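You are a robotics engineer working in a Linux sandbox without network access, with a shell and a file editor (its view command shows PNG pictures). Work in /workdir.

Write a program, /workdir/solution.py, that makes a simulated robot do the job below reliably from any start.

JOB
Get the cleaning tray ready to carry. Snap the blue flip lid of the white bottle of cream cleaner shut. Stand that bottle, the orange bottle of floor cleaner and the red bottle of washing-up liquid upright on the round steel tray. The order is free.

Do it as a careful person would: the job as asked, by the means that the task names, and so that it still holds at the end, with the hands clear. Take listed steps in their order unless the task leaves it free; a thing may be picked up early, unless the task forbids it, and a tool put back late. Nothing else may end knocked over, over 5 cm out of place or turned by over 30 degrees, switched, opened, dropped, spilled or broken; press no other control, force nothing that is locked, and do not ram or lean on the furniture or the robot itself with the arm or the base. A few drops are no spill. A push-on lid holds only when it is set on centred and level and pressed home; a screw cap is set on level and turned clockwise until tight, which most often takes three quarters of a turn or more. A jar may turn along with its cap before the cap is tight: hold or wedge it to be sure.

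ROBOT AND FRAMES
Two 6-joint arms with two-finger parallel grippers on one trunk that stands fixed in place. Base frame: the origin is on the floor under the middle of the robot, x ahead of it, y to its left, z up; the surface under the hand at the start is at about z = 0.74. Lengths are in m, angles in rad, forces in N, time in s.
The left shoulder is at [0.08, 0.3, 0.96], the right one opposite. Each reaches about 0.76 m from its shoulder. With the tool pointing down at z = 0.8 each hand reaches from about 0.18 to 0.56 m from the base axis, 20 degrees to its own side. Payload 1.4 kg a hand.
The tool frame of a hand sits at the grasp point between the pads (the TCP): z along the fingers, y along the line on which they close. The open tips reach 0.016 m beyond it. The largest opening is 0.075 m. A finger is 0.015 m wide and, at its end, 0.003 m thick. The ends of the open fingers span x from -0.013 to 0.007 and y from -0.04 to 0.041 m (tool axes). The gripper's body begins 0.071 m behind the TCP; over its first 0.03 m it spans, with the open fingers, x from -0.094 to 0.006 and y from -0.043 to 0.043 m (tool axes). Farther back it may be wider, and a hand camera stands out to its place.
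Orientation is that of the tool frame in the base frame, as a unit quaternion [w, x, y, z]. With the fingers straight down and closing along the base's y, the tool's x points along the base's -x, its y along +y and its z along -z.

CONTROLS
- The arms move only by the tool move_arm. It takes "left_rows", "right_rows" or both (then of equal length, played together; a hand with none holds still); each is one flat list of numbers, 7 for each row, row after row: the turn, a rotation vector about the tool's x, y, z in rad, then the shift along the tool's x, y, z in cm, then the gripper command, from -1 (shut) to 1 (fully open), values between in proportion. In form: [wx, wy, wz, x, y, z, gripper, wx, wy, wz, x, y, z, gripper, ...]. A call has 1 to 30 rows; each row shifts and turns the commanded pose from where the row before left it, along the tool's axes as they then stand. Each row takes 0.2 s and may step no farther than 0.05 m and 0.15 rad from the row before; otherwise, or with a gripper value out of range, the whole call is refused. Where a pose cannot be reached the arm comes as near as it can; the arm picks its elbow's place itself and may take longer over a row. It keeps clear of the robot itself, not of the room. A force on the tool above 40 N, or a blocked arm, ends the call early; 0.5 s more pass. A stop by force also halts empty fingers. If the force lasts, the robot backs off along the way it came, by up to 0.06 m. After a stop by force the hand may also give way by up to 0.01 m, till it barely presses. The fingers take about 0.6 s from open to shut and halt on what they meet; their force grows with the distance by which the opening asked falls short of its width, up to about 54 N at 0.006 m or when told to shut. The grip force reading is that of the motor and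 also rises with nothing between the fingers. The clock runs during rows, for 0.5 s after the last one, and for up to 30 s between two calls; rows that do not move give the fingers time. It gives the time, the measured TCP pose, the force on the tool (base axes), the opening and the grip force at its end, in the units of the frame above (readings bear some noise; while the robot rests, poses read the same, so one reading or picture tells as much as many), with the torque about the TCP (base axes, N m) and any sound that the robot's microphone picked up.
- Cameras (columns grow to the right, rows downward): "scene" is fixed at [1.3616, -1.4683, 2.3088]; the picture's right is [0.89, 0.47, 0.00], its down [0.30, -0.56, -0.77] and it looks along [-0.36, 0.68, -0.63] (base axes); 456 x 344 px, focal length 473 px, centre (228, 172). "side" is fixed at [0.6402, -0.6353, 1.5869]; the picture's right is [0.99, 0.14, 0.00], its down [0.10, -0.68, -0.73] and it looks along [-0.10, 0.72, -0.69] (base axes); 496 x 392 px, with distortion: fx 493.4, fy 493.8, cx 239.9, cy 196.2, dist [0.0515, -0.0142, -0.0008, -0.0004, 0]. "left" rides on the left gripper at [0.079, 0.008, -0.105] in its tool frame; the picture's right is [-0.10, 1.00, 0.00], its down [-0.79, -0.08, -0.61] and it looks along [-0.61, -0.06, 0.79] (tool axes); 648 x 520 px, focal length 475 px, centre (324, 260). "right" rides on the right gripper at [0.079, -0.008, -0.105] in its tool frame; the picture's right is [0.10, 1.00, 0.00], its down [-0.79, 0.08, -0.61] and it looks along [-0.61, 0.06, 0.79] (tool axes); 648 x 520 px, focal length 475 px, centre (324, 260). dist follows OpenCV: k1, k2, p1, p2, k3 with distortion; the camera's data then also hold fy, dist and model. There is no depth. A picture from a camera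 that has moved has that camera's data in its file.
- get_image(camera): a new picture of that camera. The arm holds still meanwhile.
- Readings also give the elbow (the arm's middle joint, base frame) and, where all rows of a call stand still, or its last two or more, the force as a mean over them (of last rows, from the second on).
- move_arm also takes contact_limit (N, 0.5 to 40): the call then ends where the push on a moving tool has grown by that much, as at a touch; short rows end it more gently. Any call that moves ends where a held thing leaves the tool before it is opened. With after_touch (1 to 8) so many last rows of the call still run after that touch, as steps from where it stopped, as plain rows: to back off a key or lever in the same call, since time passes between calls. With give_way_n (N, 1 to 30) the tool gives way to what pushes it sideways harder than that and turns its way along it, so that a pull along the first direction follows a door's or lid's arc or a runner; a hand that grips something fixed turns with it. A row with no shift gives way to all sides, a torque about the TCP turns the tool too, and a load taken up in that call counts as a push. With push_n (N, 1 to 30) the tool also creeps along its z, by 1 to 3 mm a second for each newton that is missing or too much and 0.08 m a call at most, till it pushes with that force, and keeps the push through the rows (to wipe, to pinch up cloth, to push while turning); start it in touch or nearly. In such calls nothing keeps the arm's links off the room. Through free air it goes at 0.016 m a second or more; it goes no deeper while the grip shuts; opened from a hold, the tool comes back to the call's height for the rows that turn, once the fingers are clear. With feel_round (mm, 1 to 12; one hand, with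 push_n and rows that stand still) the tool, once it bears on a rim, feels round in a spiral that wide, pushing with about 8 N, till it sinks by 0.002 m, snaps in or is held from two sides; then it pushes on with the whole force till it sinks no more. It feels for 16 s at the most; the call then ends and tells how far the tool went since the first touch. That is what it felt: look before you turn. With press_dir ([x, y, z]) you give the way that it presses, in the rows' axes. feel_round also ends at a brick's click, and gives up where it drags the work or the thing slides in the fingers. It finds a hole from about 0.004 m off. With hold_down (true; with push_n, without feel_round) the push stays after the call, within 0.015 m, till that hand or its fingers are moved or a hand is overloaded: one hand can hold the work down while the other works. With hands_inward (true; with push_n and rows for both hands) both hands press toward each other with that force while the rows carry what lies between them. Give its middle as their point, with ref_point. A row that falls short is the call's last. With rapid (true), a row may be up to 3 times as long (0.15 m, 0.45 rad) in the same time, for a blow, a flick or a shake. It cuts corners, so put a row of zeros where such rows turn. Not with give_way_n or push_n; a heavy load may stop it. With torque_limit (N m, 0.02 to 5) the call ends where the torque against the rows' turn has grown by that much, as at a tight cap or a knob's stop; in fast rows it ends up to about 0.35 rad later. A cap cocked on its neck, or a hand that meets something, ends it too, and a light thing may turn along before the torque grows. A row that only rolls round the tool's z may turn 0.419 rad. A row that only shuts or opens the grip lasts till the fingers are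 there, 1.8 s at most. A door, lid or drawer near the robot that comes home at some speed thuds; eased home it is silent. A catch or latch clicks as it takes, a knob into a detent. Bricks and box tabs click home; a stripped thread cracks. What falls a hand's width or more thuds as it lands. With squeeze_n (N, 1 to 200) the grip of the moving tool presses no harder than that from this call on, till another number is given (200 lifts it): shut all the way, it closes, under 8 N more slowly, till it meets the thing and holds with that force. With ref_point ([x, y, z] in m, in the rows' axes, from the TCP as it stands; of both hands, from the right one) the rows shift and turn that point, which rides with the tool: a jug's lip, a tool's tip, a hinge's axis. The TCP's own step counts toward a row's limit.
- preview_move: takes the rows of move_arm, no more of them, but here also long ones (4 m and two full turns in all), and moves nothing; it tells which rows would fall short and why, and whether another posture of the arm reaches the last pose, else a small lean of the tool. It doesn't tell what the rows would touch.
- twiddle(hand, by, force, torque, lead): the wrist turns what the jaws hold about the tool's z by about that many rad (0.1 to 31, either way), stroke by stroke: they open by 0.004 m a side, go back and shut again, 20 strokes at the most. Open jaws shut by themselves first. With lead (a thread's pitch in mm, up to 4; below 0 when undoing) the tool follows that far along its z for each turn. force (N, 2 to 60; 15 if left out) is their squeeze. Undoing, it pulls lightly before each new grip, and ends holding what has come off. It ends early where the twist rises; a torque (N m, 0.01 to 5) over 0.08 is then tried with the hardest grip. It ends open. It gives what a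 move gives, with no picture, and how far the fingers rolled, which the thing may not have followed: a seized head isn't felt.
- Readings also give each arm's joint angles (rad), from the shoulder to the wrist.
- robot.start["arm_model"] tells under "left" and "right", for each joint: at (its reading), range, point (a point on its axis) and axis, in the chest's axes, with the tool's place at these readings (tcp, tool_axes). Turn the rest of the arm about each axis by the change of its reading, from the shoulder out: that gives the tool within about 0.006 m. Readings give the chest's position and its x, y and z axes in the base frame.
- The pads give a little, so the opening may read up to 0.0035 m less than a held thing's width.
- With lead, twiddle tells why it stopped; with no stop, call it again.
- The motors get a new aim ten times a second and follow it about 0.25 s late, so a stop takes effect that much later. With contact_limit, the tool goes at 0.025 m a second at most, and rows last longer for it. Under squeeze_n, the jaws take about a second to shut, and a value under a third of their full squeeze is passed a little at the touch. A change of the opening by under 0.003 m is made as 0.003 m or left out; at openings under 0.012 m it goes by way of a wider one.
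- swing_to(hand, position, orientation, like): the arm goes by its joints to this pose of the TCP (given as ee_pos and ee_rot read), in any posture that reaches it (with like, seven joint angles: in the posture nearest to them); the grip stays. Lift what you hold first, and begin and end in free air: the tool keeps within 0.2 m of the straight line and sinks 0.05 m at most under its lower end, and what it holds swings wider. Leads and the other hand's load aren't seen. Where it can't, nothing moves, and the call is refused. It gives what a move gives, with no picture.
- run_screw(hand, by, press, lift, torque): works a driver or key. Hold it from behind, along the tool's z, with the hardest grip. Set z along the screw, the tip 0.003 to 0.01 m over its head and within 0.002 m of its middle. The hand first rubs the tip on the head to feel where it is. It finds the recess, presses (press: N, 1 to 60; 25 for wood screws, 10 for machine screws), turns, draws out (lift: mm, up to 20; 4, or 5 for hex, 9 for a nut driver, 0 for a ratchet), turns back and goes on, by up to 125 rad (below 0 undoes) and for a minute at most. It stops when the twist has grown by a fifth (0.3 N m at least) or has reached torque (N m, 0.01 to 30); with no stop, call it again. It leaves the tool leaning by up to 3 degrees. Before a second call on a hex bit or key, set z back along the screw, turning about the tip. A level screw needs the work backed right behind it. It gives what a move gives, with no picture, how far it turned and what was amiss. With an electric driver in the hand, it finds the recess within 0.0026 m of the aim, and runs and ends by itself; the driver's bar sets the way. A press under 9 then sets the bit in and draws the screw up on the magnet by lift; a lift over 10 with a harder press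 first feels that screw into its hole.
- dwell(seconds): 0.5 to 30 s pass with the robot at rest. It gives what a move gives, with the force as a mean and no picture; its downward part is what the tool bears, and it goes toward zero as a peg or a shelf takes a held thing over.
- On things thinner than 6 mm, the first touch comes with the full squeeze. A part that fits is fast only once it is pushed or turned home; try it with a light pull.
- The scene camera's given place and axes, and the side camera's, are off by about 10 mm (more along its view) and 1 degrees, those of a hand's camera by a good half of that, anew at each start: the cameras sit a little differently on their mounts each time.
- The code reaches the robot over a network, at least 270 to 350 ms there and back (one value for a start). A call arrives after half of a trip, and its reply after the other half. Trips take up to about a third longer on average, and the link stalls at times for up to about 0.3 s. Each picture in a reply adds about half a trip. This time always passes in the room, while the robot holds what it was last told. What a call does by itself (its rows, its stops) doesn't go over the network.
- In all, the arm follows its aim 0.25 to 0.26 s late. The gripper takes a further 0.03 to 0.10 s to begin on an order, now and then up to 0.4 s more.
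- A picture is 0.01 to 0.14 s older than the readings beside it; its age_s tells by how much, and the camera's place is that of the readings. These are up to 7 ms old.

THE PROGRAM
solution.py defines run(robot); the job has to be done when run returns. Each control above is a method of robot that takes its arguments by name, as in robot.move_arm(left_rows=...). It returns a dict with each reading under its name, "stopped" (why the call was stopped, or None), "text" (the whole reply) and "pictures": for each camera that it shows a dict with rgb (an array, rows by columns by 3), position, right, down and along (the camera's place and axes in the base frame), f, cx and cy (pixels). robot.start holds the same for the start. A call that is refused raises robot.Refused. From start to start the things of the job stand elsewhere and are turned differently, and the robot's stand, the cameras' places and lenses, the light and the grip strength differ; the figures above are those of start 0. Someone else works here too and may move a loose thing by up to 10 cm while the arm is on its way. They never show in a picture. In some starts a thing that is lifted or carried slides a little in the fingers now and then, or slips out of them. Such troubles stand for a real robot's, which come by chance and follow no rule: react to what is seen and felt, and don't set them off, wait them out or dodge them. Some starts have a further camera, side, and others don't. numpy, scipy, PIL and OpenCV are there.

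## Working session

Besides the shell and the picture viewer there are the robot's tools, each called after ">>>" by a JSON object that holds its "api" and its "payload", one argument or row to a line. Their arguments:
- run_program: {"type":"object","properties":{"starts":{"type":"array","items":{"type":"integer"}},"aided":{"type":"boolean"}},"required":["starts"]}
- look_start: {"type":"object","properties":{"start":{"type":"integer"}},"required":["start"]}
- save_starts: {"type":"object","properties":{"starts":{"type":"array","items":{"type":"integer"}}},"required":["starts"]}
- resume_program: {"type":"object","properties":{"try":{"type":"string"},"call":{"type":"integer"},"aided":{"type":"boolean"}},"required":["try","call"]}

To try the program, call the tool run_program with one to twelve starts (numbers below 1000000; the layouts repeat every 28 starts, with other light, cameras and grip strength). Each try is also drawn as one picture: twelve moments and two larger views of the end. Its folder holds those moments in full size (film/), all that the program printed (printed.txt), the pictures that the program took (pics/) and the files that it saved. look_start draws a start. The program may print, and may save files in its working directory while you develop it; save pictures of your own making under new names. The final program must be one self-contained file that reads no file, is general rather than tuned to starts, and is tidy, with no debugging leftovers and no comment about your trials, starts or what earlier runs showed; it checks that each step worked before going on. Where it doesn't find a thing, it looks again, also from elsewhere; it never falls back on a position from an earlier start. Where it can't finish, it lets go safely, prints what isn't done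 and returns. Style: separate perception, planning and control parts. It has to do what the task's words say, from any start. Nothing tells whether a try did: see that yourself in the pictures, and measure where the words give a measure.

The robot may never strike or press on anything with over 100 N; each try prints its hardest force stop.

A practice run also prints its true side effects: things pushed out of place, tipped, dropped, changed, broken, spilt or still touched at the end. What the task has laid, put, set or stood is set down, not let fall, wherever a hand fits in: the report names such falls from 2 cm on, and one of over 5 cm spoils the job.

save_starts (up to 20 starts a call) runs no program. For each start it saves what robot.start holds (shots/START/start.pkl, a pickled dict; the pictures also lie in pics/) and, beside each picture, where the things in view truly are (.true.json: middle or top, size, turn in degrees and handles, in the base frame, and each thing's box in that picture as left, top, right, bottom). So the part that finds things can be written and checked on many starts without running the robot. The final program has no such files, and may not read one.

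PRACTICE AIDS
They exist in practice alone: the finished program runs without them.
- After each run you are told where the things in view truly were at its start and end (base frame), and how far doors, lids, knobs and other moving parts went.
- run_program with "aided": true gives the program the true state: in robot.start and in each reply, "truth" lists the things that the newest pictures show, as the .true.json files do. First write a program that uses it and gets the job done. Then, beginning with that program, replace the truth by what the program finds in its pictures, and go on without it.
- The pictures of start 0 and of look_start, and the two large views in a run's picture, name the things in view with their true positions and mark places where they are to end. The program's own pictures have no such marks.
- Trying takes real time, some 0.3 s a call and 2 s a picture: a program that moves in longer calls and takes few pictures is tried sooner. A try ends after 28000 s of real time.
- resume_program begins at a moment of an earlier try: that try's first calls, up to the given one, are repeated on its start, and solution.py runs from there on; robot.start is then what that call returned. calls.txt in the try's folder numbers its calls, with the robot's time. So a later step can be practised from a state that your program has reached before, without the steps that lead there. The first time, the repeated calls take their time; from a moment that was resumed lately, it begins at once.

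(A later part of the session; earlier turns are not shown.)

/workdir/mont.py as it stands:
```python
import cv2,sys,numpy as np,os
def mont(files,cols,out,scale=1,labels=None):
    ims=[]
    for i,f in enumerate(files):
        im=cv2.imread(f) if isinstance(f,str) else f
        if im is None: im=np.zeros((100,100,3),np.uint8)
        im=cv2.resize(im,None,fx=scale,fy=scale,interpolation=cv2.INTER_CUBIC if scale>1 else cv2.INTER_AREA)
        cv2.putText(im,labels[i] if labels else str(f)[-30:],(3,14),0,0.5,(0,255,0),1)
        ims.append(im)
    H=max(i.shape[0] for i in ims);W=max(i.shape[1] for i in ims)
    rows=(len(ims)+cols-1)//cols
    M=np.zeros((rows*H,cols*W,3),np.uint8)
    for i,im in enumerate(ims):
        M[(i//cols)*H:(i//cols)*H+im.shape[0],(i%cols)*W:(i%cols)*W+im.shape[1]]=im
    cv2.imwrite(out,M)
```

```bash
cd /workdir && ls . src dev runs && cat src/a_geometry.py src/b_shapes.py
```

```text
.:
dev
last.sh
mont.py
pics
runs
shots
solution.py
src
start0
tab.py
v

dev:
blk.py
camfit.py
cams.pkl
ctl.py
ctl2.py
data.py
kin.py
kin2.py
lay.py
off.py
p1.py
p10.py
p2.py
p3.py
p4.py
p5.py
p6.py
p7.py
p8.py
p9.py
shapefit.py
t1.py
t2.py
t3.py
t4.py
t5.py
t6.py
t7.py
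t8.py

runs:
003_start0
004_start0
005_start0
006_start0
007_start6
008_start6
009_start3
010_start3
011_start6
012_start4
013_start4
014_start20
015_start20
015_start48
016_start48
017_start112
017_start113
017_start114
017_start115
017_start116
017_start117
017_start118
017_start119
017_start120
017_start121
017_start122
017_start123
018_start124
018_start125
018_start126
018_start127
018_start128
018_start129
018_start130
018_start131
019_start132
019_start133
019_start134
019_start135
019_start136
019_start137
019_start138
019_start139
020_start146
020_start160
020_start174

src:
a_geometry.py
b_shapes.py
c_vision.py
d_belief.py
import copy
import itertools
from dataclasses import dataclass, replace

import cv2
import numpy as np
from scipy.linalg import block_diag
from scipy.optimize import least_squares
from scipy.spatial.transform import Rotation

# ======================================================================================
# Geometry and kinematics
# ======================================================================================

UP = np.array([0.0, 0.0, 1.0])
TABLE = 0.74
HANDS = ("left", "right")
SIDE = {"left": 1, "right": -1}
OTHER = {"left": "right", "right": "left"}

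UPPER_ARM, FOREARM, FOREARM_KINK = 0.264, np.hypot(0.245, 0.06), np.arctan2(0.06, 0.245)
SHOULDER_OFFSET, WRIST_LINK, TCP_ALONG, TCP_ACROSS = 0.02, 0.074, 0.1663, 0.044
JOINT_LOW = np.array([-2.5, -1.535, 0.30, -1.535, -1.53, -1.92])
JOINT_HIGH = np.array([2.5, 2.059, 3.054, 1.535, 1.53, 1.92])
STIFFNESS = np.array([80.0, 80.0, 80.0, 10.0, 10.0, 10.0])   # N m per rad
FULL_GAP, TIP_REACH = 0.075, 0.016


def turn(vector):
    return cv2.Rodrigues(np.asarray(vector, float))[0]


def turn_of(matrix):
    return Rotation.from_matrix(matrix).as_rotvec()


def wrap(angle, period=2 * np.pi):
    return (angle + period / 2) % period - period / 2


def length(vectors):
    return np.sqrt(np.einsum("...i,...i", vectors, vectors))


def dot(a, b):
    return (a * b).sum(-1)


def ramp(value, zero_at, one_at):
    return np.clip((value - zero_at) / (one_at - zero_at), 0, 1)


def heading(azimuth):
    return np.stack([np.cos(azimuth), np.sin(azimuth), np.zeros_like(azimuth)], -1)


def azimuth_of(vector):
    return np.arctan2(vector[..., 1], vector[..., 0])


def mix(a, b, angle):
    """The unit vector a turned by the angle toward the unit vector b."""
    return a * np.cos(angle)[..., None] + b * np.sin(angle)[..., None]


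def tool_axes(azimuth, pitch):
    """A tool that points to the azimuth, dips by the pitch and closes on a level line."""
    azimuth, pitch = np.broadcast_arrays(azimuth, pitch)
    z, y = mix(heading(azimuth), -UP, pitch), heading(azimuth + np.pi / 2)
    return np.stack([np.cross(y, z), y, z], -1)


def arm_base(hand):
    return np.array([0.06, 0.3 * SIDE[hand], 0.96])


def forward(hand, q):
    """TCP, tool axes, and a point on and the direction of each joint's axis."""
    q = np.moveaxis(np.asarray(q, float), -1, 0)
    out, across = heading(q[0]), heading(q[0] + np.pi / 2)
    upper = np.pi / 2 - q[1]
    shoulder = arm_base(hand) + SHOULDER_OFFSET * out
    elbow = shoulder + UPPER_ARM * mix(out, UP, upper)
    wrist = elbow + FOREARM * mix(out, UP, upper - q[2] + FOREARM_KINK)
    link = mix(out, UP, upper - q[2] - q[3])
    under = np.cross(across, link)
    hub = wrist + WRIST_LINK * link
    z = mix(link, across, q[4])
    x = mix(under, np.cross(z, under), q[5])
    points = np.stack([arm_base(hand) + 0 * out, shoulder, elbow, wrist, hub, hub], -2)
    axes = np.stack([UP + 0 * out, across, across, across, -under, z], -2)
    return hub + TCP_ALONG * z + TCP_ACROSS * x, np.stack([x, np.cross(z, x), z], -1), points, axes


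def inverse(hand, tcp, axes):
    """Joint angles for a tool pose; NaN where the arm is too short."""
    x, z = axes[..., 0], axes[..., 2]
    hub = tcp - TCP_ALONG * z - TCP_ACROSS * x - arm_base(hand)
    azimuth = azimuth_of(hub)
    out, across = heading(azimuth), heading(azimuth + np.pi / 2)
    rise = np.arctan2(z[..., 2], dot(z, out))
    link = mix(out, UP, rise)
    wrist = hub - WRIST_LINK * link
    far, high = dot(wrist, out) - SHOULDER_OFFSET, wrist[..., 2]
    cosine = (far ** 2 + high ** 2 - UPPER_ARM ** 2 - FOREARM ** 2) / (2 * UPPER_ARM * FOREARM)
    bend = np.arccos(np.where(np.abs(cosine) <= 1, cosine, np.nan))
    upper = np.arctan2(high, far) + np.arctan2(FOREARM * np.sin(bend), UPPER_ARM + FOREARM * cosine)
    under = np.cross(across, link)
    return np.stack([azimuth, np.pi / 2 - upper, FOREARM_KINK + bend, wrap(upper - bend - FOREARM_KINK - rise),
                     np.arcsin(np.clip(dot(z, across), -1, 1)),
                     np.arctan2(dot(x, np.cross(z, under)), dot(x, under))], -1)


def joint_torques(hand, q, force, at=(0.0, 0.0, 0.0)):
    """What the joints must give for the tool to exert the force at a point of its own frame."""
    tcp, axes, points, directions = forward(hand, q)
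    arms = (tcp + axes @ np.asarray(at))[..., None, :] - points
    return dot(directions, np.cross(arms, force))


# ======================================================================================
# Shapes
# ======================================================================================

AROUND = np.linspace(0, 2 * np.pi, 32, endpoint=False)


def ring(height, half_length, half_width, squareness=2.0):
    """Points of a level superellipse."""
    c, s = np.cos(AROUND), np.sin(AROUND)
    radius = (np.abs(c) ** squareness + np.abs(s) ** squareness) ** (-1 / squareness)
    return np.stack([half_length * radius * c, half_width * radius * s, height + 0 * c], 1)


def loft(sections):
    """Convex pieces between successive rings, given in mm as (height, half length, half width)."""
    rings = [ring(z / 1000, a / 1000, b / 1000, *rest) for z, a, b, *rest in sections]
    return [np.vstack(pair) for pair in zip(rings, rings[1:])]


def box(xs, ys, zs):
    return np.array(list(itertools.product(xs, ys, zs)), float)


@dataclass(frozen=True)
class Bottle:
    title: str
    paint: str
    body: tuple          # sections from the foot up
    cap_paint: str
    cap: tuple
    weight: float        # N
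    grip_height: float   # of the TCP over the foot
    grip_width: float

    @property
    def hallmark(self):
        return self.cap_paint if self.paint == "white" else self.paint


BOTTLES = {
    "white": Bottle("cream cleaner", "white",
                    ((0, 36, 19.5, 2.7), (5, 40, 23, 2.7), (148, 40, 23, 2.7), (157, 36, 20.5, 2.6),
                     (185, 18, 18), (191.5, 17.5, 17.5)),
                    "blue", ((191.5, 19.8, 19.8), (205.3, 19.8, 19.8)),
                    weight=6.3, grip_height=0.203, grip_width=0.041),
    "orange": Bottle("floor cleaner", "orange",
                     ((0, 45, 26.5, 2.7), (5.5, 49.7, 31, 2.7), (158, 49.7, 31, 2.7), (168, 47, 28.5, 2.7),
                      (218.5, 17.6, 17.6), (228.5, 17.6, 17.6)),
                     "orange", ((228.5, 19.9, 19.9), (251.3, 19.4, 19.4)),
                     weight=10.5, grip_height=0.241, grip_width=0.039),
    "red": Bottle("washing-up liquid", "red",
                  ((0, 34, 20.3, 2.6), (5.5, 38.7, 24.7, 2.6), (49, 38.7, 24.7, 2.6), (77, 34, 21.2, 2.6),
                   (103, 38.7, 24.7, 2.6), (130, 38.7, 24.7, 2.6), (141, 34.4, 22.2, 2.4), (195.4, 11.6, 11.6)),
                  "white", ((195.4, 15.1, 15.1), (210.8, 15.1, 15.1), (210.9, 10.3, 10.3), (225, 8.8, 8.8)),
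                  weight=5.4, grip_height=0.209, grip_width=0.030),
}
THINGS = (*BOTTLES, "tray")

LID_PIVOT = np.array([0.0, 0.02, 0.207])   # in the white bottle's frame; the hinge runs along x
LID_TOP = 0.2157
LID_AJAR = np.radians(110)
LID_PIECES = [*loft(((206.5, 19.7, 19.7), (215.7, 19.2, 19.2))),
              box((-0.0065, 0.0065), (-0.023, -0.015), (0.208, 0.21))]

TRAY_RIM, TRAY_FLOOR = ring(0.044, 0.15, 0.15), ring(0.004, 0.098, 0.098)

FINGER_SECTIONS = ((16, -5, 3), (-15, -36, 9), (-60, -94, 30))   # mm: z, top x, thickness
FINGER_UNDERSIDE = 0.0055


@dataclass(frozen=True)
class Pose:
    """Where a thing is: the middle of its foot, its axes, and how far the flip lid is open."""
    foot: np.ndarray
    axes: np.ndarray
    lid: float = 0.0

    @classmethod
    def standing(cls, foot, yaw=0.0, lid=0.0):
        return cls(np.asarray(foot, float), turn(yaw * UP), lid)

    @property
    def yaw(self):
        return azimuth_of(self.axes[:, 0])

    @property
    def tilt(self):
        return np.arccos(np.clip(self.axes[2, 2], -1, 1))

    def place(self, points):
        return self.foot + np.asarray(points) @ self.axes.T


def lid_pieces(angle):
    return [LID_PIVOT + (piece - LID_PIVOT) @ turn([-angle, 0, 0]).T for piece in LID_PIECES]


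def finger_pieces(gap):
    """Tip and root of both fingers in the tool frame."""
    pieces = []
    for side in (-1, 1):
        cuts = [box((FINGER_UNDERSIDE, top / 1000), side * (gap / 2 + np.array([0, thick / 1000])), [z / 1000])
                for z, top, thick in FINGER_SECTIONS]
        pieces += [np.vstack(pair) for pair in zip(cuts, cuts[1:])]
    return pieces


def tool_spheres(gap):
    """Spheres (x, y, z, radius in the tool frame) that cover the hand. The fingertips come first."""
    spheres = []
    for x, y, z, radius in ((0.0, 0.0, 0.009, 0.007), (-0.002, 0.0, -0.008, 0.009), (-0.017, 0.001, -0.012, 0.011),
                            (-0.007, 0.006, -0.028, 0.013), (-0.035, 0.005, -0.03, 0.014),
                            (-0.009, 0.012, -0.05, 0.017), (-0.042, 0.012, -0.05, 0.02), (-0.076, 0.012, -0.053, 0.02)):
        spheres += [(x, side * (gap / 2 + y), z, radius) for side in (-1, 1)]
    spheres += [(x, y, -0.075, 0.022) for x in (-0.013, -0.075) for y in (-0.032, 0, 0.032)]
    spheres += [(-TCP_ACROSS, 0, z, 0.038) for z in (-0.1, -0.135, -0.17)]
    spheres += [(0.005, 0, -0.105, 0.016), (0.03, 0, -0.105, 0.018), (0.055, 0, -0.105, 0.018), (0.079, 0, -0.108, 0.028)]
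    return np.array(spheres)


def arm_spheres(hand, joints, gap):
    """Centres and radii of spheres that cover a hand and its arm."""
    tcp, axes, points, _ = forward(hand, joints)
    tool = tool_spheres(gap)
    shoulder, elbow, wrist, hub = (points[..., k, None, :] for k in (1, 2, 3, 4))
    links = [start + np.linspace(0, 1, count + 1)[1:, None] * (end - start)
             for start, end, count in ((shoulder, elbow, 6), (elbow, wrist, 6), (wrist, hub, 2))]
    centres = np.concatenate([tcp[..., None, :] + tool[:, :3] @ np.swapaxes(axes, -1, -2), *links], -2)
    return centres, np.r_[tool[:, 3], [0.045] * 12, [0.04] * 2]
```

```bash
cd /workdir && cat src/c_vision.py
```

```text
# ======================================================================================
# Perception: pictures and outlines
# ======================================================================================

PAINTS = ("white", "orange", "red", "blue", "steel")
DIRECTIONS = 8
CHANCE = 0.2   # the evidence that an outline point finds at a wrong place


def paint_likeness(rgb):
    """For colours in 0..1, how well each fits each paint (last axis, in the order of PAINTS)."""
    hsv = cv2.cvtColor(np.ascontiguousarray(rgb, np.float32), cv2.COLOR_RGB2HSV)
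    hue, saturation, value = wrap(hsv[..., 0] - 90, 360) + 90, hsv[..., 1], hsv[..., 2]
    lit = ramp(value, 0.05, 0.15)
    return np.stack([ramp(saturation, 0.5, 0.3) * ramp(value, 0.15, 0.3),
                     ramp(hue, 8, 15) * ramp(hue, 55, 45) * ramp(saturation, 0.3, 0.55) * lit,
                     ramp(hue, -25, -15) * ramp(hue, 20, 12) * ramp(saturation, 0.3, 0.55) * lit,
                     ramp(hue, 185, 200) * ramp(hue, 270, 250) * ramp(saturation, 0.15, 0.35) * ramp(value, 0.02, 0.08),
                     np.ones_like(value)], -1).astype(np.float32)


@dataclass(frozen=True)
class ArmState:
    joints: np.ndarray
    gap: float
    load: float


class View:
    """A picture with the place and the axes (right, down, along) of its camera."""

    def __init__(self, camera, picture, arms):
        self.camera, self.arms = camera, arms
        self.focal, self.centre = float(picture["f"]), np.array([picture["cx"], picture["cy"]], float) - 0.5
        rgb = np.asarray(picture["rgb"])[..., :3].astype(np.float32) / 255
        self.size = np.array(rgb.shape[1::-1])
        self.filled = np.ones(rgb.shape[:2], np.uint8)
        if picture.get("dist") is not None:
            rgb = self._straighten(rgb, picture)
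        self.rgb = cv2.GaussianBlur(rgb, (0, 0), 0.6)
        axes = np.array([picture["right"], picture["down"], picture["along"]], float).T
        self.told_position, self.told_axes = np.array(picture["position"], float), Rotation.from_matrix(axes).as_matrix()
        self.position, self.axes = self.told_position, self.told_axes
        self.usable = self.filled
        self.slack = np.zeros(7)   # this picture's own shift and turn of the hand, and swelling of outlines
        self._layers = {}

    def _straighten(self, rgb, picture):
        ideal = np.array([[self.focal, 0, self.centre[0]], [0, self.focal, self.centre[1]], [0, 0, 1]])
        real = ideal.copy()
        real[1, 1] = picture.get("fy", self.focal)
        maps = cv2.initUndistortRectifyMap(real, np.array(picture["dist"], float), None, ideal,
                                           tuple(int(n) for n in self.size), cv2.CV_32FC1)
        self.filled = cv2.remap(self.filled, *maps, cv2.INTER_NEAREST)
        return cv2.remap(rgb, *maps, cv2.INTER_CUBIC, borderMode=cv2.BORDER_REPLICATE).clip(0, 1)

    def depth(self, points):
        return (points - self.position) @ self.axes[:, 2]

    def project(self, points):
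        local = (points - self.position) @ self.axes
        return self.centre + self.focal * local[..., :2] / np.maximum(local[..., 2:], 0.01)

    def may_show(self, point, radius):
        local = (point - self.position) @ self.axes
        half = np.maximum(self.centre, self.size - self.centre) / self.focal
        return local[2] > 0 and bool(np.all(np.abs(local[:2]) - half * local[2] < radius * np.hypot(1, half)))

    def shows(self, pixels):
        column, row = np.moveaxis(np.rint(np.clip(pixels, 0, self.size - 1)).astype(int), -1, 0)
        inside = (column > 2) & (row > 2) & (column < self.size[0] - 3) & (row < self.size[1] - 3)
        return inside & (self.usable[row, column] > 0)

    def sample(self, pixels):
        return cv2.remap(self.rgb, pixels.astype(np.float32), None, cv2.INTER_LINEAR, borderMode=cv2.BORDER_REPLICATE)

    def shrink_for(self, depth, grain):
        """The factor that makes a pixel about as large as the grain (m) at that depth."""
        return min((1, 2, 3, 4, 6, 8), key=lambda k: abs(np.log(k * max(depth, 0.1) / (grain * self.focal))))

    def layers(self, shrink):
        """Edge strength for each direction and likeness to each paint, in a smaller picture."""
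        if shrink not in self._layers:
            rgb = cv2.resize(self.rgb, None, fx=1 / shrink, fy=1 / shrink, interpolation=cv2.INTER_AREA)
            dx, dy = (cv2.Sobel(rgb, cv2.CV_32F, *order, scale=1 / 8) for order in ((1, 0), (0, 1)))
            angles = np.arange(DIRECTIONS) * np.pi / DIRECTIONS
            slope = np.stack([length(dx * np.cos(a) + dy * np.sin(a)) for a in angles], -1).astype(np.float32)
            steepest = slope.max(-1, keepdims=True)
            noise = 0.006 + 0.02 * rgb.mean(-1, keepdims=True)
            edges = (slope / (steepest + 1e-6)) ** 8 * steepest ** 2 / (steepest ** 2 + noise ** 2)
            self._layers[shrink] = edges, paint_likeness(rgb)
        return self._layers[shrink]

    def evidence(self, pixels, normals, paints, shrink):
        """For outline points, 0..1: is there an edge of that direction with that paint inside it?"""
        edges, likeness = self.layers(shrink)
        limit = np.array(edges.shape[1::-1]) - 1

        def cell(offset):
            index = np.rint(np.clip((pixels + 0.5) / shrink - 0.5 + offset * normals, 0, limit)).astype(np.intp)
            return index[..., 1], index[..., 0]

        direction = np.rint(azimuth_of(normals) * DIRECTIONS / np.pi).astype(np.intp) % DIRECTIONS
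        return edges[(*cell(0), direction)] * likeness[(*cell(-1.6), paints)]


@dataclass
class Outline:
    """Points on the visible outline of a thing, with the outward normals in the picture."""
    points: np.ndarray
    pixels: np.ndarray
    normals: np.ndarray
    paints: np.ndarray
    on_lid: np.ndarray

    def __len__(self):
        return len(self.points)

    def __getitem__(self, chosen):
        return Outline(*(column[chosen] for column in vars(self).values()))

    @staticmethod
    def join(outlines):
        return Outline(*map(np.concatenate, zip(*(vars(outline).values() for outline in outlines))))


class Polygon:
    """The picture of a convex piece."""

    def __init__(self, view, points):
        pixels = view.project(points)
        order = cv2.convexHull(pixels.astype(np.float32), returnPoints=False)[:, 0]
        self.points, self.corners = points[order], pixels[order]
        sides = np.roll(self.corners, -1, 0) - self.corners
        self.lengths = length(sides) + 1e-9
        self.normals = sides[:, ::-1] * [1, -1] / self.lengths[:, None]

    def distance(self, pixels):
        return (pixels @ self.normals.T - dot(self.corners, self.normals)).max(1)

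    def outline(self, view, spacing, paint, on_lid=False):
        ends = np.cumsum(self.lengths)
        count = int(np.clip(ends[-1] / spacing, 4, 400))
        along = (np.arange(count) + 0.5) * ends[-1] / count
        side = np.searchsorted(ends, along)
        share = ((ends[side] - along) / self.lengths[side])[:, None]
        points = share * self.points[side] + (1 - share) * np.roll(self.points, -1, 0)[side]
        return Outline(points, view.project(points), self.normals[side],
                       np.full(count, PAINTS.index(paint)), np.full(count, on_lid))


BODY_PIECES = {name: loft(bottle.body) for name, bottle in BOTTLES.items()}
CAP_PIECES = {name: loft(bottle.cap) for name, bottle in BOTTLES.items()}
MIDDLE = {name: UP * (0.12 if name in BOTTLES else 0.02) for name in THINGS}


def clear_of(polygons, pixels, margin):
    clear = np.ones(len(pixels), bool)
    for polygon in polygons:
        clear &= polygon.distance(pixels) > margin
    return clear


def figure(view, name, pose, spacing):
    """The polygons that a thing covers, and its outline with a point about every so many metres."""
    step = max(2.0, spacing * view.focal / max(view.depth(pose.place(MIDDLE[name])), 0.25))
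    if name == "tray":
        return [], Outline.join([Polygon(view, pose.place(circle)).outline(view, 1.5 * step, "steel")
                                 for circle in (TRAY_RIM, TRAY_FLOOR)])
    bottle = BOTTLES[name]
    lid = lid_pieces(pose.lid) if name == "white" else []
    body, cap, lid = ([Polygon(view, pose.place(piece)) for piece in pieces]
                      for pieces in (BODY_PIECES[name], CAP_PIECES[name], lid))
    top = cap + lid
    lower = Outline.join([polygon.outline(view, step, bottle.paint) for polygon in body])
    upper = Outline.join([polygon.outline(view, step / 2, bottle.cap_paint, polygon in lid) for polygon in top])
    lower = lower[clear_of(body, lower.pixels + 0.1 * lower.normals, 0) & clear_of(top, lower.pixels, 1)]
    alike = top + body if bottle.cap_paint == bottle.paint else top
    upper = upper[clear_of(alike, upper.pixels + 0.1 * upper.normals, 0)]
    return body + top, Outline.join([lower, upper])


def behind_tray_wall(view, tray, points):
    rim = tray.foot[2] + TRAY_RIM[0, 2]
    share = (rim - points[:, 2]) / np.maximum(view.position[2] - points[:, 2], 1e-3)
    crossing = points + share[:, None] * (view.position - points)
    inside, crosses_inside = (length((p - tray.foot)[:, :2]) < TRAY_RIM[0, 0] for p in (points, crossing))
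    return (points[:, 2] < rim - 0.002) & (inside != crosses_inside)


def outlines(view, poses, spacing=0.006):
    """The outline of each thing in the picture, less what the other things or the robot hide."""
    figures = {name: figure(view, name, pose, spacing) for name, pose in poses.items()
               if view.may_show(pose.place(MIDDLE[name]), 0.16)}
    found = {}
    for name, (_, outline) in figures.items():
        outline = outline[view.shows(outline.pixels) & (view.depth(outline.points) > 0.05)]
        away = length(((outline.points if name == "tray" else poses[name].foot) - view.position)[..., :2])
        seen = np.ones(len(outline), bool)
        if "tray" in poses:
            seen &= ~behind_tray_wall(view, poses["tray"], outline.points)
        for other, (polygons, _) in figures.items():
            if other != name:
                in_front = away < length((poses[other].foot - view.position)[:2])
                seen &= in_front | clear_of(polygons, outline.pixels, 2.5)
        if seen.sum() >= 8:
            found[name] = outline[seen]
    return found


def find_edges(view, outline, reach):
    """For each outline point, how far out the picture's edge lies (px) and how clear it is (0..1)."""
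    step = max(0.5, reach / 8)
    depth = int(np.ceil(2.0 / step))
    offsets = np.arange(-int(reach / step) - depth, int(reach / step) + depth + 1) * step
    line = outline.pixels[:, None] + offsets[:, None] * outline.normals[:, None]
    tangents = outline.normals[:, None, ::-1] * [-1, 1]
    before, middle, after = (view.sample(line + shift * tangents) for shift in (-1.2, 0, 1.2))
    colour = (before + middle + after) / 3
    slope, skew = length(np.gradient(colour, step, axis=1)), length(after - before) / 2.4
    likeness = np.take_along_axis(paint_likeness(colour), outline.paints[:, None, None], 2)[..., 0]
    noise = 0.006 + 0.02 * colour.mean(-1)
    clear = slope ** 2 / (slope ** 2 + noise ** 2 + 4 * skew ** 2) * np.roll(likeness, depth, 1)
    clear *= (slope >= np.roll(slope, 1, 1)) & (slope > np.roll(slope, -1, 1)) & (np.abs(offsets) <= reach)
    contrast = 1 + np.roll(likeness, depth, 1) - np.roll(likeness, -depth, 1)
    best = np.argmax(clear * contrast * np.sqrt(slope) * np.exp(-(offsets / reach) ** 2), 1).clip(1, len(offsets) - 2)
    rows = np.arange(len(best))
    low, peak, high = (slope[rows, best + k] for k in (-1, 0, 1))
    fraction = np.clip((high - low) / np.maximum(2 * (2 * peak - low - high), 1e-9), -0.5, 0.5)
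    return offsets[best] + fraction * step, clear[rows, best]


def best_shift(view, outline, span, rolls=(0.0,)):
    """The shift (within the span, px) and roll that lay an outline best on the picture, as normal offsets."""
    depth = np.median(view.depth(outline.points))
    shrink = max(view.shrink_for(depth, 0.003), view.shrink_for(view.focal, span / 20))
    steps = shrink * np.arange(-np.ceil(span / shrink), np.ceil(span / shrink) + 1)
    shifts = np.stack(np.meshgrid(steps, steps), -1).reshape(-1, 1, 2)
    sparse = outline[::len(outline) // 200 + 1]
    middle = outline.pixels.mean(0)
    best = (-np.inf,)
    for roll in rolls:
        spin = turn(roll * UP)[:2, :2]
        pixels = middle + (sparse.pixels - middle) @ spin.T + shifts
        evidence = view.evidence(pixels, sparse.normals @ spin.T, sparse.paints, shrink)
        score = ((evidence - CHANCE) * view.shows(pixels)).mean(1) - 0.04 * (length(shifts[:, 0]) / span) ** 2
        if score.max() > best[0]:
            best = score.max(), (outline.pixels - middle) @ (spin - np.eye(2)).T + shifts[score.argmax()]
    return dot(best[1], outline.normals), ramp(best[0], 0.05, 0.25), shrink


def scan_table(views, name, guesses, low, high, tolerance):
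    """Slides each guessed pose over a patch of the table. Gives the best pose and its score."""
    step, tile = 0.006, 25
    xs, ys = (np.arange(low[k], high[k] + step, step) for k in (0, 1))
    places = np.stack([*np.meshgrid(xs, ys, indexing="ij"), np.zeros((len(xs), len(ys)))], -1)
    scores = np.zeros((len(views), len(guesses), len(xs), len(ys)), np.float32)
    for (v, view), i, j in itertools.product(enumerate(views), range(0, len(xs), tile), range(0, len(ys), tile)):
        patch = places[i:i + tile, j:j + tile]
        centre = patch.mean((0, 1))
        middle = centre + guesses[0].place(MIDDLE[name])
        if not view.may_show(middle, 0.15):
            continue
        shrink = view.shrink_for(view.depth(middle), step)
        if name in BOTTLES and not paint_near(view, middle, BOTTLES[name].hallmark, shrink):
            continue
        for g, guess in enumerate(guesses):
            outline = figure(view, name, replace(guess, foot=guess.foot + centre), 0.013)[1]
            pixels = view.project(outline.points + (patch - centre)[:, :, None])
            evidence = view.evidence(pixels, outline.normals, outline.paints, shrink)
            scores[v, g, i:i + tile, j:j + tile] = ((evidence - CHANCE) * view.shows(pixels)).mean(-1)
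    reach = int(round(tolerance / step))
    disc = cv2.getStructuringElement(cv2.MORPH_ELLIPSE, (2 * reach + 1,) * 2)
    total = np.array([[cv2.dilate(layer, disc) for layer in layers] for layers in scores]).sum(0)
    total += 0.1 * scores.sum(0)
    g, i, j = np.unravel_index(total.argmax(), total.shape)
    return replace(guesses[g], foot=guesses[g].foot + places[i, j]), total[g, i, j]


def paint_near(view, point, paint, shrink):
    likeness = view.layers(shrink)[1][..., PAINTS.index(paint)]
    radius = 0.22 * view.focal / max(view.depth(point), 0.1)
    (left, top), (right, bottom) = ((view.project(point) + [[-radius], [radius]]) / shrink).clip(0, 1e4).astype(int)
    return np.count_nonzero(likeness[top:bottom, left:right] > 0.5) > 5


def find_mount(views):
    """Where a hand's camera really sits (place and axes in the tool frame), from its open fingertips."""
    view = views[0]
    state = view.arms[view.camera]
    tcp, axes = forward(view.camera, state.joints)[:2]
    view.position, view.axes = told = (view.told_position - tcp) @ axes, axes.T @ view.told_axes
    brightest = np.log(np.max([other.rgb.max(-1) for other in views], 0) + 0.04)
    background = np.full(brightest.shape, 255, np.uint8)
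    for piece in finger_pieces(state.gap):
        cv2.fillConvexPoly(background, np.rint(Polygon(view, piece).corners * 16).astype(np.int32), 0, cv2.LINE_AA, 4)
    tips = np.array([[FINGER_UNDERSIDE, side * (state.gap / 2 + 0.0015), TIP_REACH] for side in (-1, 1)])
    seen, span = view.project(tips), 60
    for tip, (column, row) in zip(seen, np.rint(seen).astype(int)):
        wedge = background[row - 12:row + 30, column - 22:column + 22].astype(np.float32)
        area = brightest[row - 12 - span:row + 30 + span, column - 22 - span:column + 22 + span]
        tip += np.array(cv2.minMaxLoc(cv2.matchTemplate(area, wedge, cv2.TM_CCOEFF_NORMED))[3]) - span

    def misfit(error):
        view.position, view.axes = told[0] + error[:3], turn(error[3:]) @ told[1]
        return np.r_[(view.project(tips) - seen).ravel() / 0.8, error[:3] / 0.005, error[3:] / 0.009]

    error = least_squares(misfit, np.zeros(6)).x
    return error if length(misfit(error)) < 6 else None
```

```bash
cd /workdir && cat src/d_belief.py; cat dev/data.py dev/off.py dev/t8.py
```

```text
# ======================================================================================
# Perception: where things are
# ======================================================================================

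def about(point):
    """Takes a shift and a turn about the point to the same motion told about the origin."""
    change = np.eye(6)
    change[:3, 3:] = np.cross(point, np.eye(3)).T
    return change


def spread(shift, rise, tilt, yaw, lid=0.0):
    """Standard deviations of a pose (m and degrees)."""
    return np.r_[shift, shift, rise, np.radians([tilt, tilt, yaw, lid])] + 1e-5


JUST_FOUND = spread(0.015, 0.002, 0.3, 15, 5)
DRIFT = spread(0.001, 0, 0, 1, 1)
SET_DOWN = spread(0.005, 0.002, 2, 4, 2)
IN_HAND = spread(0.008, 0.008, 2.5, 4, 2)


class Belief:
    """The things' poses and the errors of cameras and hands, kept by an iterated Kalman filter."""

    CAMERA_SPREAD = np.r_[[0.008] * 3, [0.011] * 3]
    HAND_SPREAD = np.r_[[0.025] * 6, 0.04, [0.003] * 3]
    HAND_SLACK = np.r_[[0.0022] * 3, [0.008] * 3, 0.3]
    CAMERA_SLACK = np.r_[[0.0002] * 3, [0.0002] * 3, 0.3]

    def __init__(self, fixed_cameras):
        spreads = {**dict.fromkeys(fixed_cameras, self.CAMERA_SPREAD), **dict.fromkeys(HANDS, self.HAND_SPREAD),
                   **dict.fromkeys(THINGS, JUST_FOUND)}
        ends = np.cumsum([len(values) for values in spreads.values()])
        self.block = {key: slice(end - len(spreads[key]), end) for key, end in zip(spreads, ends)}
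        self.covariance = np.diag(np.concatenate(list(spreads.values())) ** 2)
        self.errors = np.zeros(ends[-1])
        self.mounts = {hand: np.zeros(6) for hand in HANDS}
        self.poses = {}
        self.support, self.sight = {}, {}

    def copy(self):
        twin = copy.copy(self)
        twin.covariance, twin.errors, twin.poses = self.covariance.copy(), self.errors.copy(), dict(self.poses)
        return twin

    def put(self, name, pose, deviations):
        block = self.block[name]
        self.poses[name] = pose
        self.covariance[block] = self.covariance[:, block] = 0
        self.covariance[block, block] = np.diag(deviations ** 2)

    def loosen(self, name, deviations):
        self.covariance[self.block[name], self.block[name]] += np.diag(deviations ** 2)

    def deviation(self, name):
        return np.sqrt(np.diag(self.covariance)[self.block[name]])

    # -- cameras and hands

    @staticmethod
    def _hand_model(hand, state):
        """Shift and turn of a tool at its TCP: the usual sag, and what each unknown error adds."""
        tcp, axes, points, directions = forward(hand, state.joints)
        model = np.zeros((6, 10))
        model[:3, :6], model[3:, :6] = 0.2 * np.cross(directions, tcp - points).T, directions.T
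        model[3:, 6] = directions[1] * (length((points[3] - points[0])[:2]) - 0.2)
        model[:3, 7:] = axes
        return 0.06 * model[:, 6], model

    def hand_error(self, hand, state, slack=np.zeros(7)):
        sag, model = self._hand_model(hand, state)
        return sag + model @ self.errors[self.block[hand]] + slack[:6]

    def aim(self, view):
        """Sets a view's camera to its believed pose. Gives how that moves with its errors and with its slack."""
        if view.camera in HANDS:
            state, mount = view.arms[view.camera], self.mounts[view.camera]
            pivot, axes = forward(view.camera, state.joints)[:2]
            error, model = self.hand_error(view.camera, state, view.slack), self._hand_model(view.camera, state)[1]
            offset, turned = view.told_position + axes @ mount[:3] - pivot, turn(axes @ mount[3:]) @ view.told_axes
        else:
            pivot, offset, turned = view.told_position, np.zeros(3), view.told_axes
            error, model = self.errors[self.block[view.camera]] + view.slack[:6], np.eye(6)
        view.position, view.axes = pivot + error[:3] + turn(error[3:]) @ offset, turn(error[3:]) @ turned
        return about(pivot) @ model, about(pivot)

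    def mask_robot(self, view):
        self.aim(view)
        covered = np.zeros_like(view.filled)
        for hand, state in view.arms.items():
            if hand == view.camera:
                tcp, axes = forward(hand, state.joints)[:2]
                error = self.hand_error(hand, state, view.slack)
                for piece in finger_pieces(state.gap) + [box((-0.094, 0.007), (-0.06, 0.06), (-0.085, -0.058))]:
                    corners = Polygon(view, tcp + error[:3] + piece @ (turn(error[3:]) @ axes).T).corners
                    cv2.fillConvexPoly(covered, np.rint(corners).astype(np.int32), 1)
                    cv2.polylines(covered, [np.rint(corners).astype(np.int32)], True, 1, 13)
                continue
            centres, radii = arm_spheres(hand, state.joints, state.gap)
            for pixel, depth, radius in zip(view.project(centres), view.depth(centres), radii):
                if depth > 0.08:
                    size = int((radius + 0.004) * view.focal / depth)
                    cv2.circle(covered, tuple(int(n) for n in pixel), size, 1, -1)
        view.usable = view.filled & (1 - covered)

    # -- fitting

    def _slack_spread(self, view):
        return self.HAND_SLACK if view.camera in HANDS else self.CAMERA_SLACK

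    def _slopes(self, view, name, outline, own, size):
        """How far (px) each outline point moves outward per unit of each unknown."""
        local = (outline.points - view.position) @ view.axes
        pull = np.c_[outline.normals, -dot(outline.normals, local[:, :2]) / local[:, 2]]
        pull = pull * (view.focal / local[:, 2:]) @ view.axes.T
        wrench = np.c_[pull, np.cross(outline.points, pull)]
        pose, (by_error, by_slack) = self.poses[name], self.aim(view)
        on_hinge = np.cross(outline.points - pose.place(LID_PIVOT), pull) @ -pose.axes[:, 0]
        slopes = np.zeros((len(outline), size))
        slopes[:, self.block[name]] = np.c_[wrench @ about(pose.foot), on_hinge * outline.on_lid]
        slopes[:, self.block[view.camera]] = -wrench @ by_error
        slopes[:, own] = np.c_[-wrench @ by_slack, np.full(len(outline), name != "tray")]
        return slopes

    def _move(self, views, step):
        self.errors += step[:len(self.errors)]
        for name, pose in self.poses.items():
            change = step[self.block[name]]
            self.poses[name] = Pose(pose.foot + change[:3], turn(change[3:6]) @ pose.axes,
                                    max(0.0, pose.lid + change[6]))
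        for view, slack in zip(views, step[len(self.errors):].reshape(-1, 7)):
            view.slack = view.slack + slack
            self.aim(view)

    def _measure(self, view, stage, own, covariance):
        """For each thing in a view: slopes, offsets to the picture, weights, and the offsets' grain (px)."""
        seen = outlines(view, self.poses)
        slopes = {name: self._slopes(view, name, outline, own, len(covariance)) for name, outline in seen.items()}
        doubt = {name: np.sqrt(dot(rows @ covariance, rows).max()) for name, rows in slopes.items()}
        if stage == "camera" and seen:
            rolls = np.radians([-5, -2.5, 0, 2.5, 5]) if self.deviation(view.camera)[5] > 0.02 else [0.0]
            joined = best_shift(view, Outline.join(list(seen.values())), min(3 * min(doubt.values()) + 2, 90), rolls)
            parts = np.split(joined[0], np.cumsum([len(outline) for outline in seen.values()]))
        for k, (name, outline) in enumerate(seen.items()):
            if stage == "camera":
                offsets, weights, grain = parts[k], 0.05 * joined[1], 2 * joined[2]
            elif stage == "thing":
                offsets, weights, shrink = best_shift(view, outline, np.clip(3 * doubt[name], 4, 60))
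                weights, grain = 0.2 * weights, shrink
            else:
                scale = view.focal / np.median(view.depth(outline.points))
                reach = stage * max(1.0, scale / 900)
                offsets, weights = find_edges(view, outline, reach)
                offsets = offsets - view.slack[6] * (name != "tray")
                grain = np.hypot(max(0.5, reach / 4), 0.0004 * scale)
            yield name, slopes[name], offsets, weights * np.ones(len(outline)), grain

    def fit(self, views, stages=("camera", "thing", 6, 4, 3, 2.5)):
        """Takes in new pictures: shifts whole pictures, then single things, then snaps outlines to edges."""
        size = len(self.errors)
        for view in views:
            view.slack = np.zeros(7)
            self.mask_robot(view)
        covariance = block_diag(self.covariance, *(np.diag(self._slack_spread(view) ** 2) for view in views))
        prior, moved = np.linalg.inv(covariance), np.zeros(len(covariance))
        for stage in stages:
            found = [item for k, view in enumerate(views)
                     for item in self._measure(view, stage, slice(size + 7 * k, size + 7 * k + 7), covariance)]
            if not found:
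                break
            slopes, offsets, weights = (np.concatenate([item[k] for item in found]) for k in (1, 2, 3))
            grain = np.concatenate([np.full(len(item[2]), item[4]) for item in found])
            step = np.zeros(len(prior))
            for leniency in (4, 2, 1, 1):
                trust = 0.2 * weights / (grain ** 2 + ((offsets - slopes @ step) / leniency) ** 2)
                information = prior + slopes.T @ (slopes * trust[:, None])
                step = np.linalg.solve(information, slopes.T @ (trust * offsets) - prior @ moved)
            moved += step
            self._move(views, step)
            covariance = np.linalg.inv(information)
        self.covariance = covariance[:size, :size]
        self.sight = {name: sum(len(item[2]) for item in found if item[0] == name) for name in self.poses}
        self.support = {name: sum(np.sum(weights * (np.abs(offsets - rows @ step) < 2 * grain))
                                  for other, rows, offsets, weights, grain in found if other == name) / max(count, 1)
                        for name, count in self.sight.items()}

    # -- searching

    def search(self, views, name, low, high, tolerance, turns=6):
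        """The likeliest standing pose of a thing in a patch of the table, and its score."""
        for view in views:
            self.mask_robot(view)
        lid = self.poses[name].lid if name in self.poses else LID_AJAR * (name == "white")
        halves = 2 if lid > 0.3 else 1
        yaws = np.arange(turns * halves) * np.pi / turns if name in BOTTLES else [0.0]
        return scan_table(views, name, [Pose.standing(TABLE * UP, yaw, lid) for yaw in yaws], low, high, tolerance)
import pickle,glob,numpy as np,sys,cv2
sys.path.insert(0,'/workdir');sys.path.insert(0,'/workdir/dev')
from mont import mont
np.set_printoptions(precision=4,suppress=True,linewidth=200)
NAMES={'cream cleaner':'white','cleaner bottle':'orange','washing-up liquid':'red','round tray':'tray','cream cleaner flip lid':'lid'}
def tr(lst): return {NAMES[x['name']]:x for x in lst if x['name'] in NAMES}
def load(d):
    L=pickle.load(open(d+'/log.pkl','rb'));out=[]
    for tag,cam,r in L:
        if cam in('left','right','scene','side') and 'pictures' in r:
            out.append(dict(run=d,cam=cam,pic=r['pictures'][cam],q=r.get('q',{}),gap=r.get('gap',{}),force=r.get('force',{}),truth=tr(r.get('truth',[])),tag=tag))
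    return out
def surveys(): return sorted(glob.glob('/workdir/runs/01[789]_start1*'),key=lambda s:s[-3:])
def proj(pic,P):
    R=np.array([pic['right'],pic['down'],pic['along']]);c=(P-np.array(pic['position']))@R.T
    return np.stack([c[...,0]/c[...,2]*pic['f']+pic['cx'],c[...,1]/c[...,2]*pic['f']+pic['cy']],-1),c[...,2]
from data import *
import types
def core(files='a_geometry b_shapes c_vision'):
    m=types.ModuleType('core');sys.modules['core']=m
    for f in files.split(): exec(compile(open(f'/workdir/src/{f}.py').read(),f,'exec'),m.__dict__)
    return m
def truth_poses(S,T):
    P={}
    for n in S.THINGS:
        if n not in T: continue
        t=T[n]
        if t['tilt']>0: continue
        P[n]=S.Pose.standing([*t['centre'][:2],t['foot_top_z'][0]],np.radians(t['yaw']),np.radians(T['lid']['now']) if n=='white' and 'lid' in T else 0)
    return P
def draw(S,view,outs,edges=None,scale=1):
    im=cv2.resize((view.rgb[:,:,::-1]*255).astype('u1'),None,fx=scale,fy=scale,interpolation=cv2.INTER_CUBIC)
    im[cv2.resize(view.usable,im.shape[1::-1],interpolation=cv2.INTER_NEAREST)==0]//=2
    for n,o in outs.items():
        for p in o.pixels: cv2.circle(im,tuple(np.rint((p+.5)*scale-.5).astype(int).tolist()),1 if scale>1 else 0,(0,255,0),-1)
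    return im
from off import *
import time,json
S=core('a_geometry b_shapes c_vision d_belief')
def mk(e): return S.View(e['cam'],e['pic'],{h:S.ArmState(e['q'][h],e['gap'][h],0) for h in S.HANDS})
for d in surveys()[int(sys.argv[1])::int(sys.argv[2])]:
    V=load(d);T={}
    for v in V: T.update(v['truth'])
    P=truth_poses(S,T);views=[mk(e) for e in V];row=d[-3:];t0=time.time()
    B=S.Belief(['scene','side'])
    for cams in(['scene'],['side']):
      row+=' || '
      for n in S.THINGS:
        p,sc=B.search([v for v in views if v.camera in cams],n,(.05,-.7),(1.,.9),.02,3)
        err=np.linalg.norm(p.foot-P[n].foot);row+=f" {n[0]} {sc:.2f} {err*1000:3.0f}{'*' if err>.06 else ' '}"
    print(row,round(time.time()-t0,1),flush=True)
```

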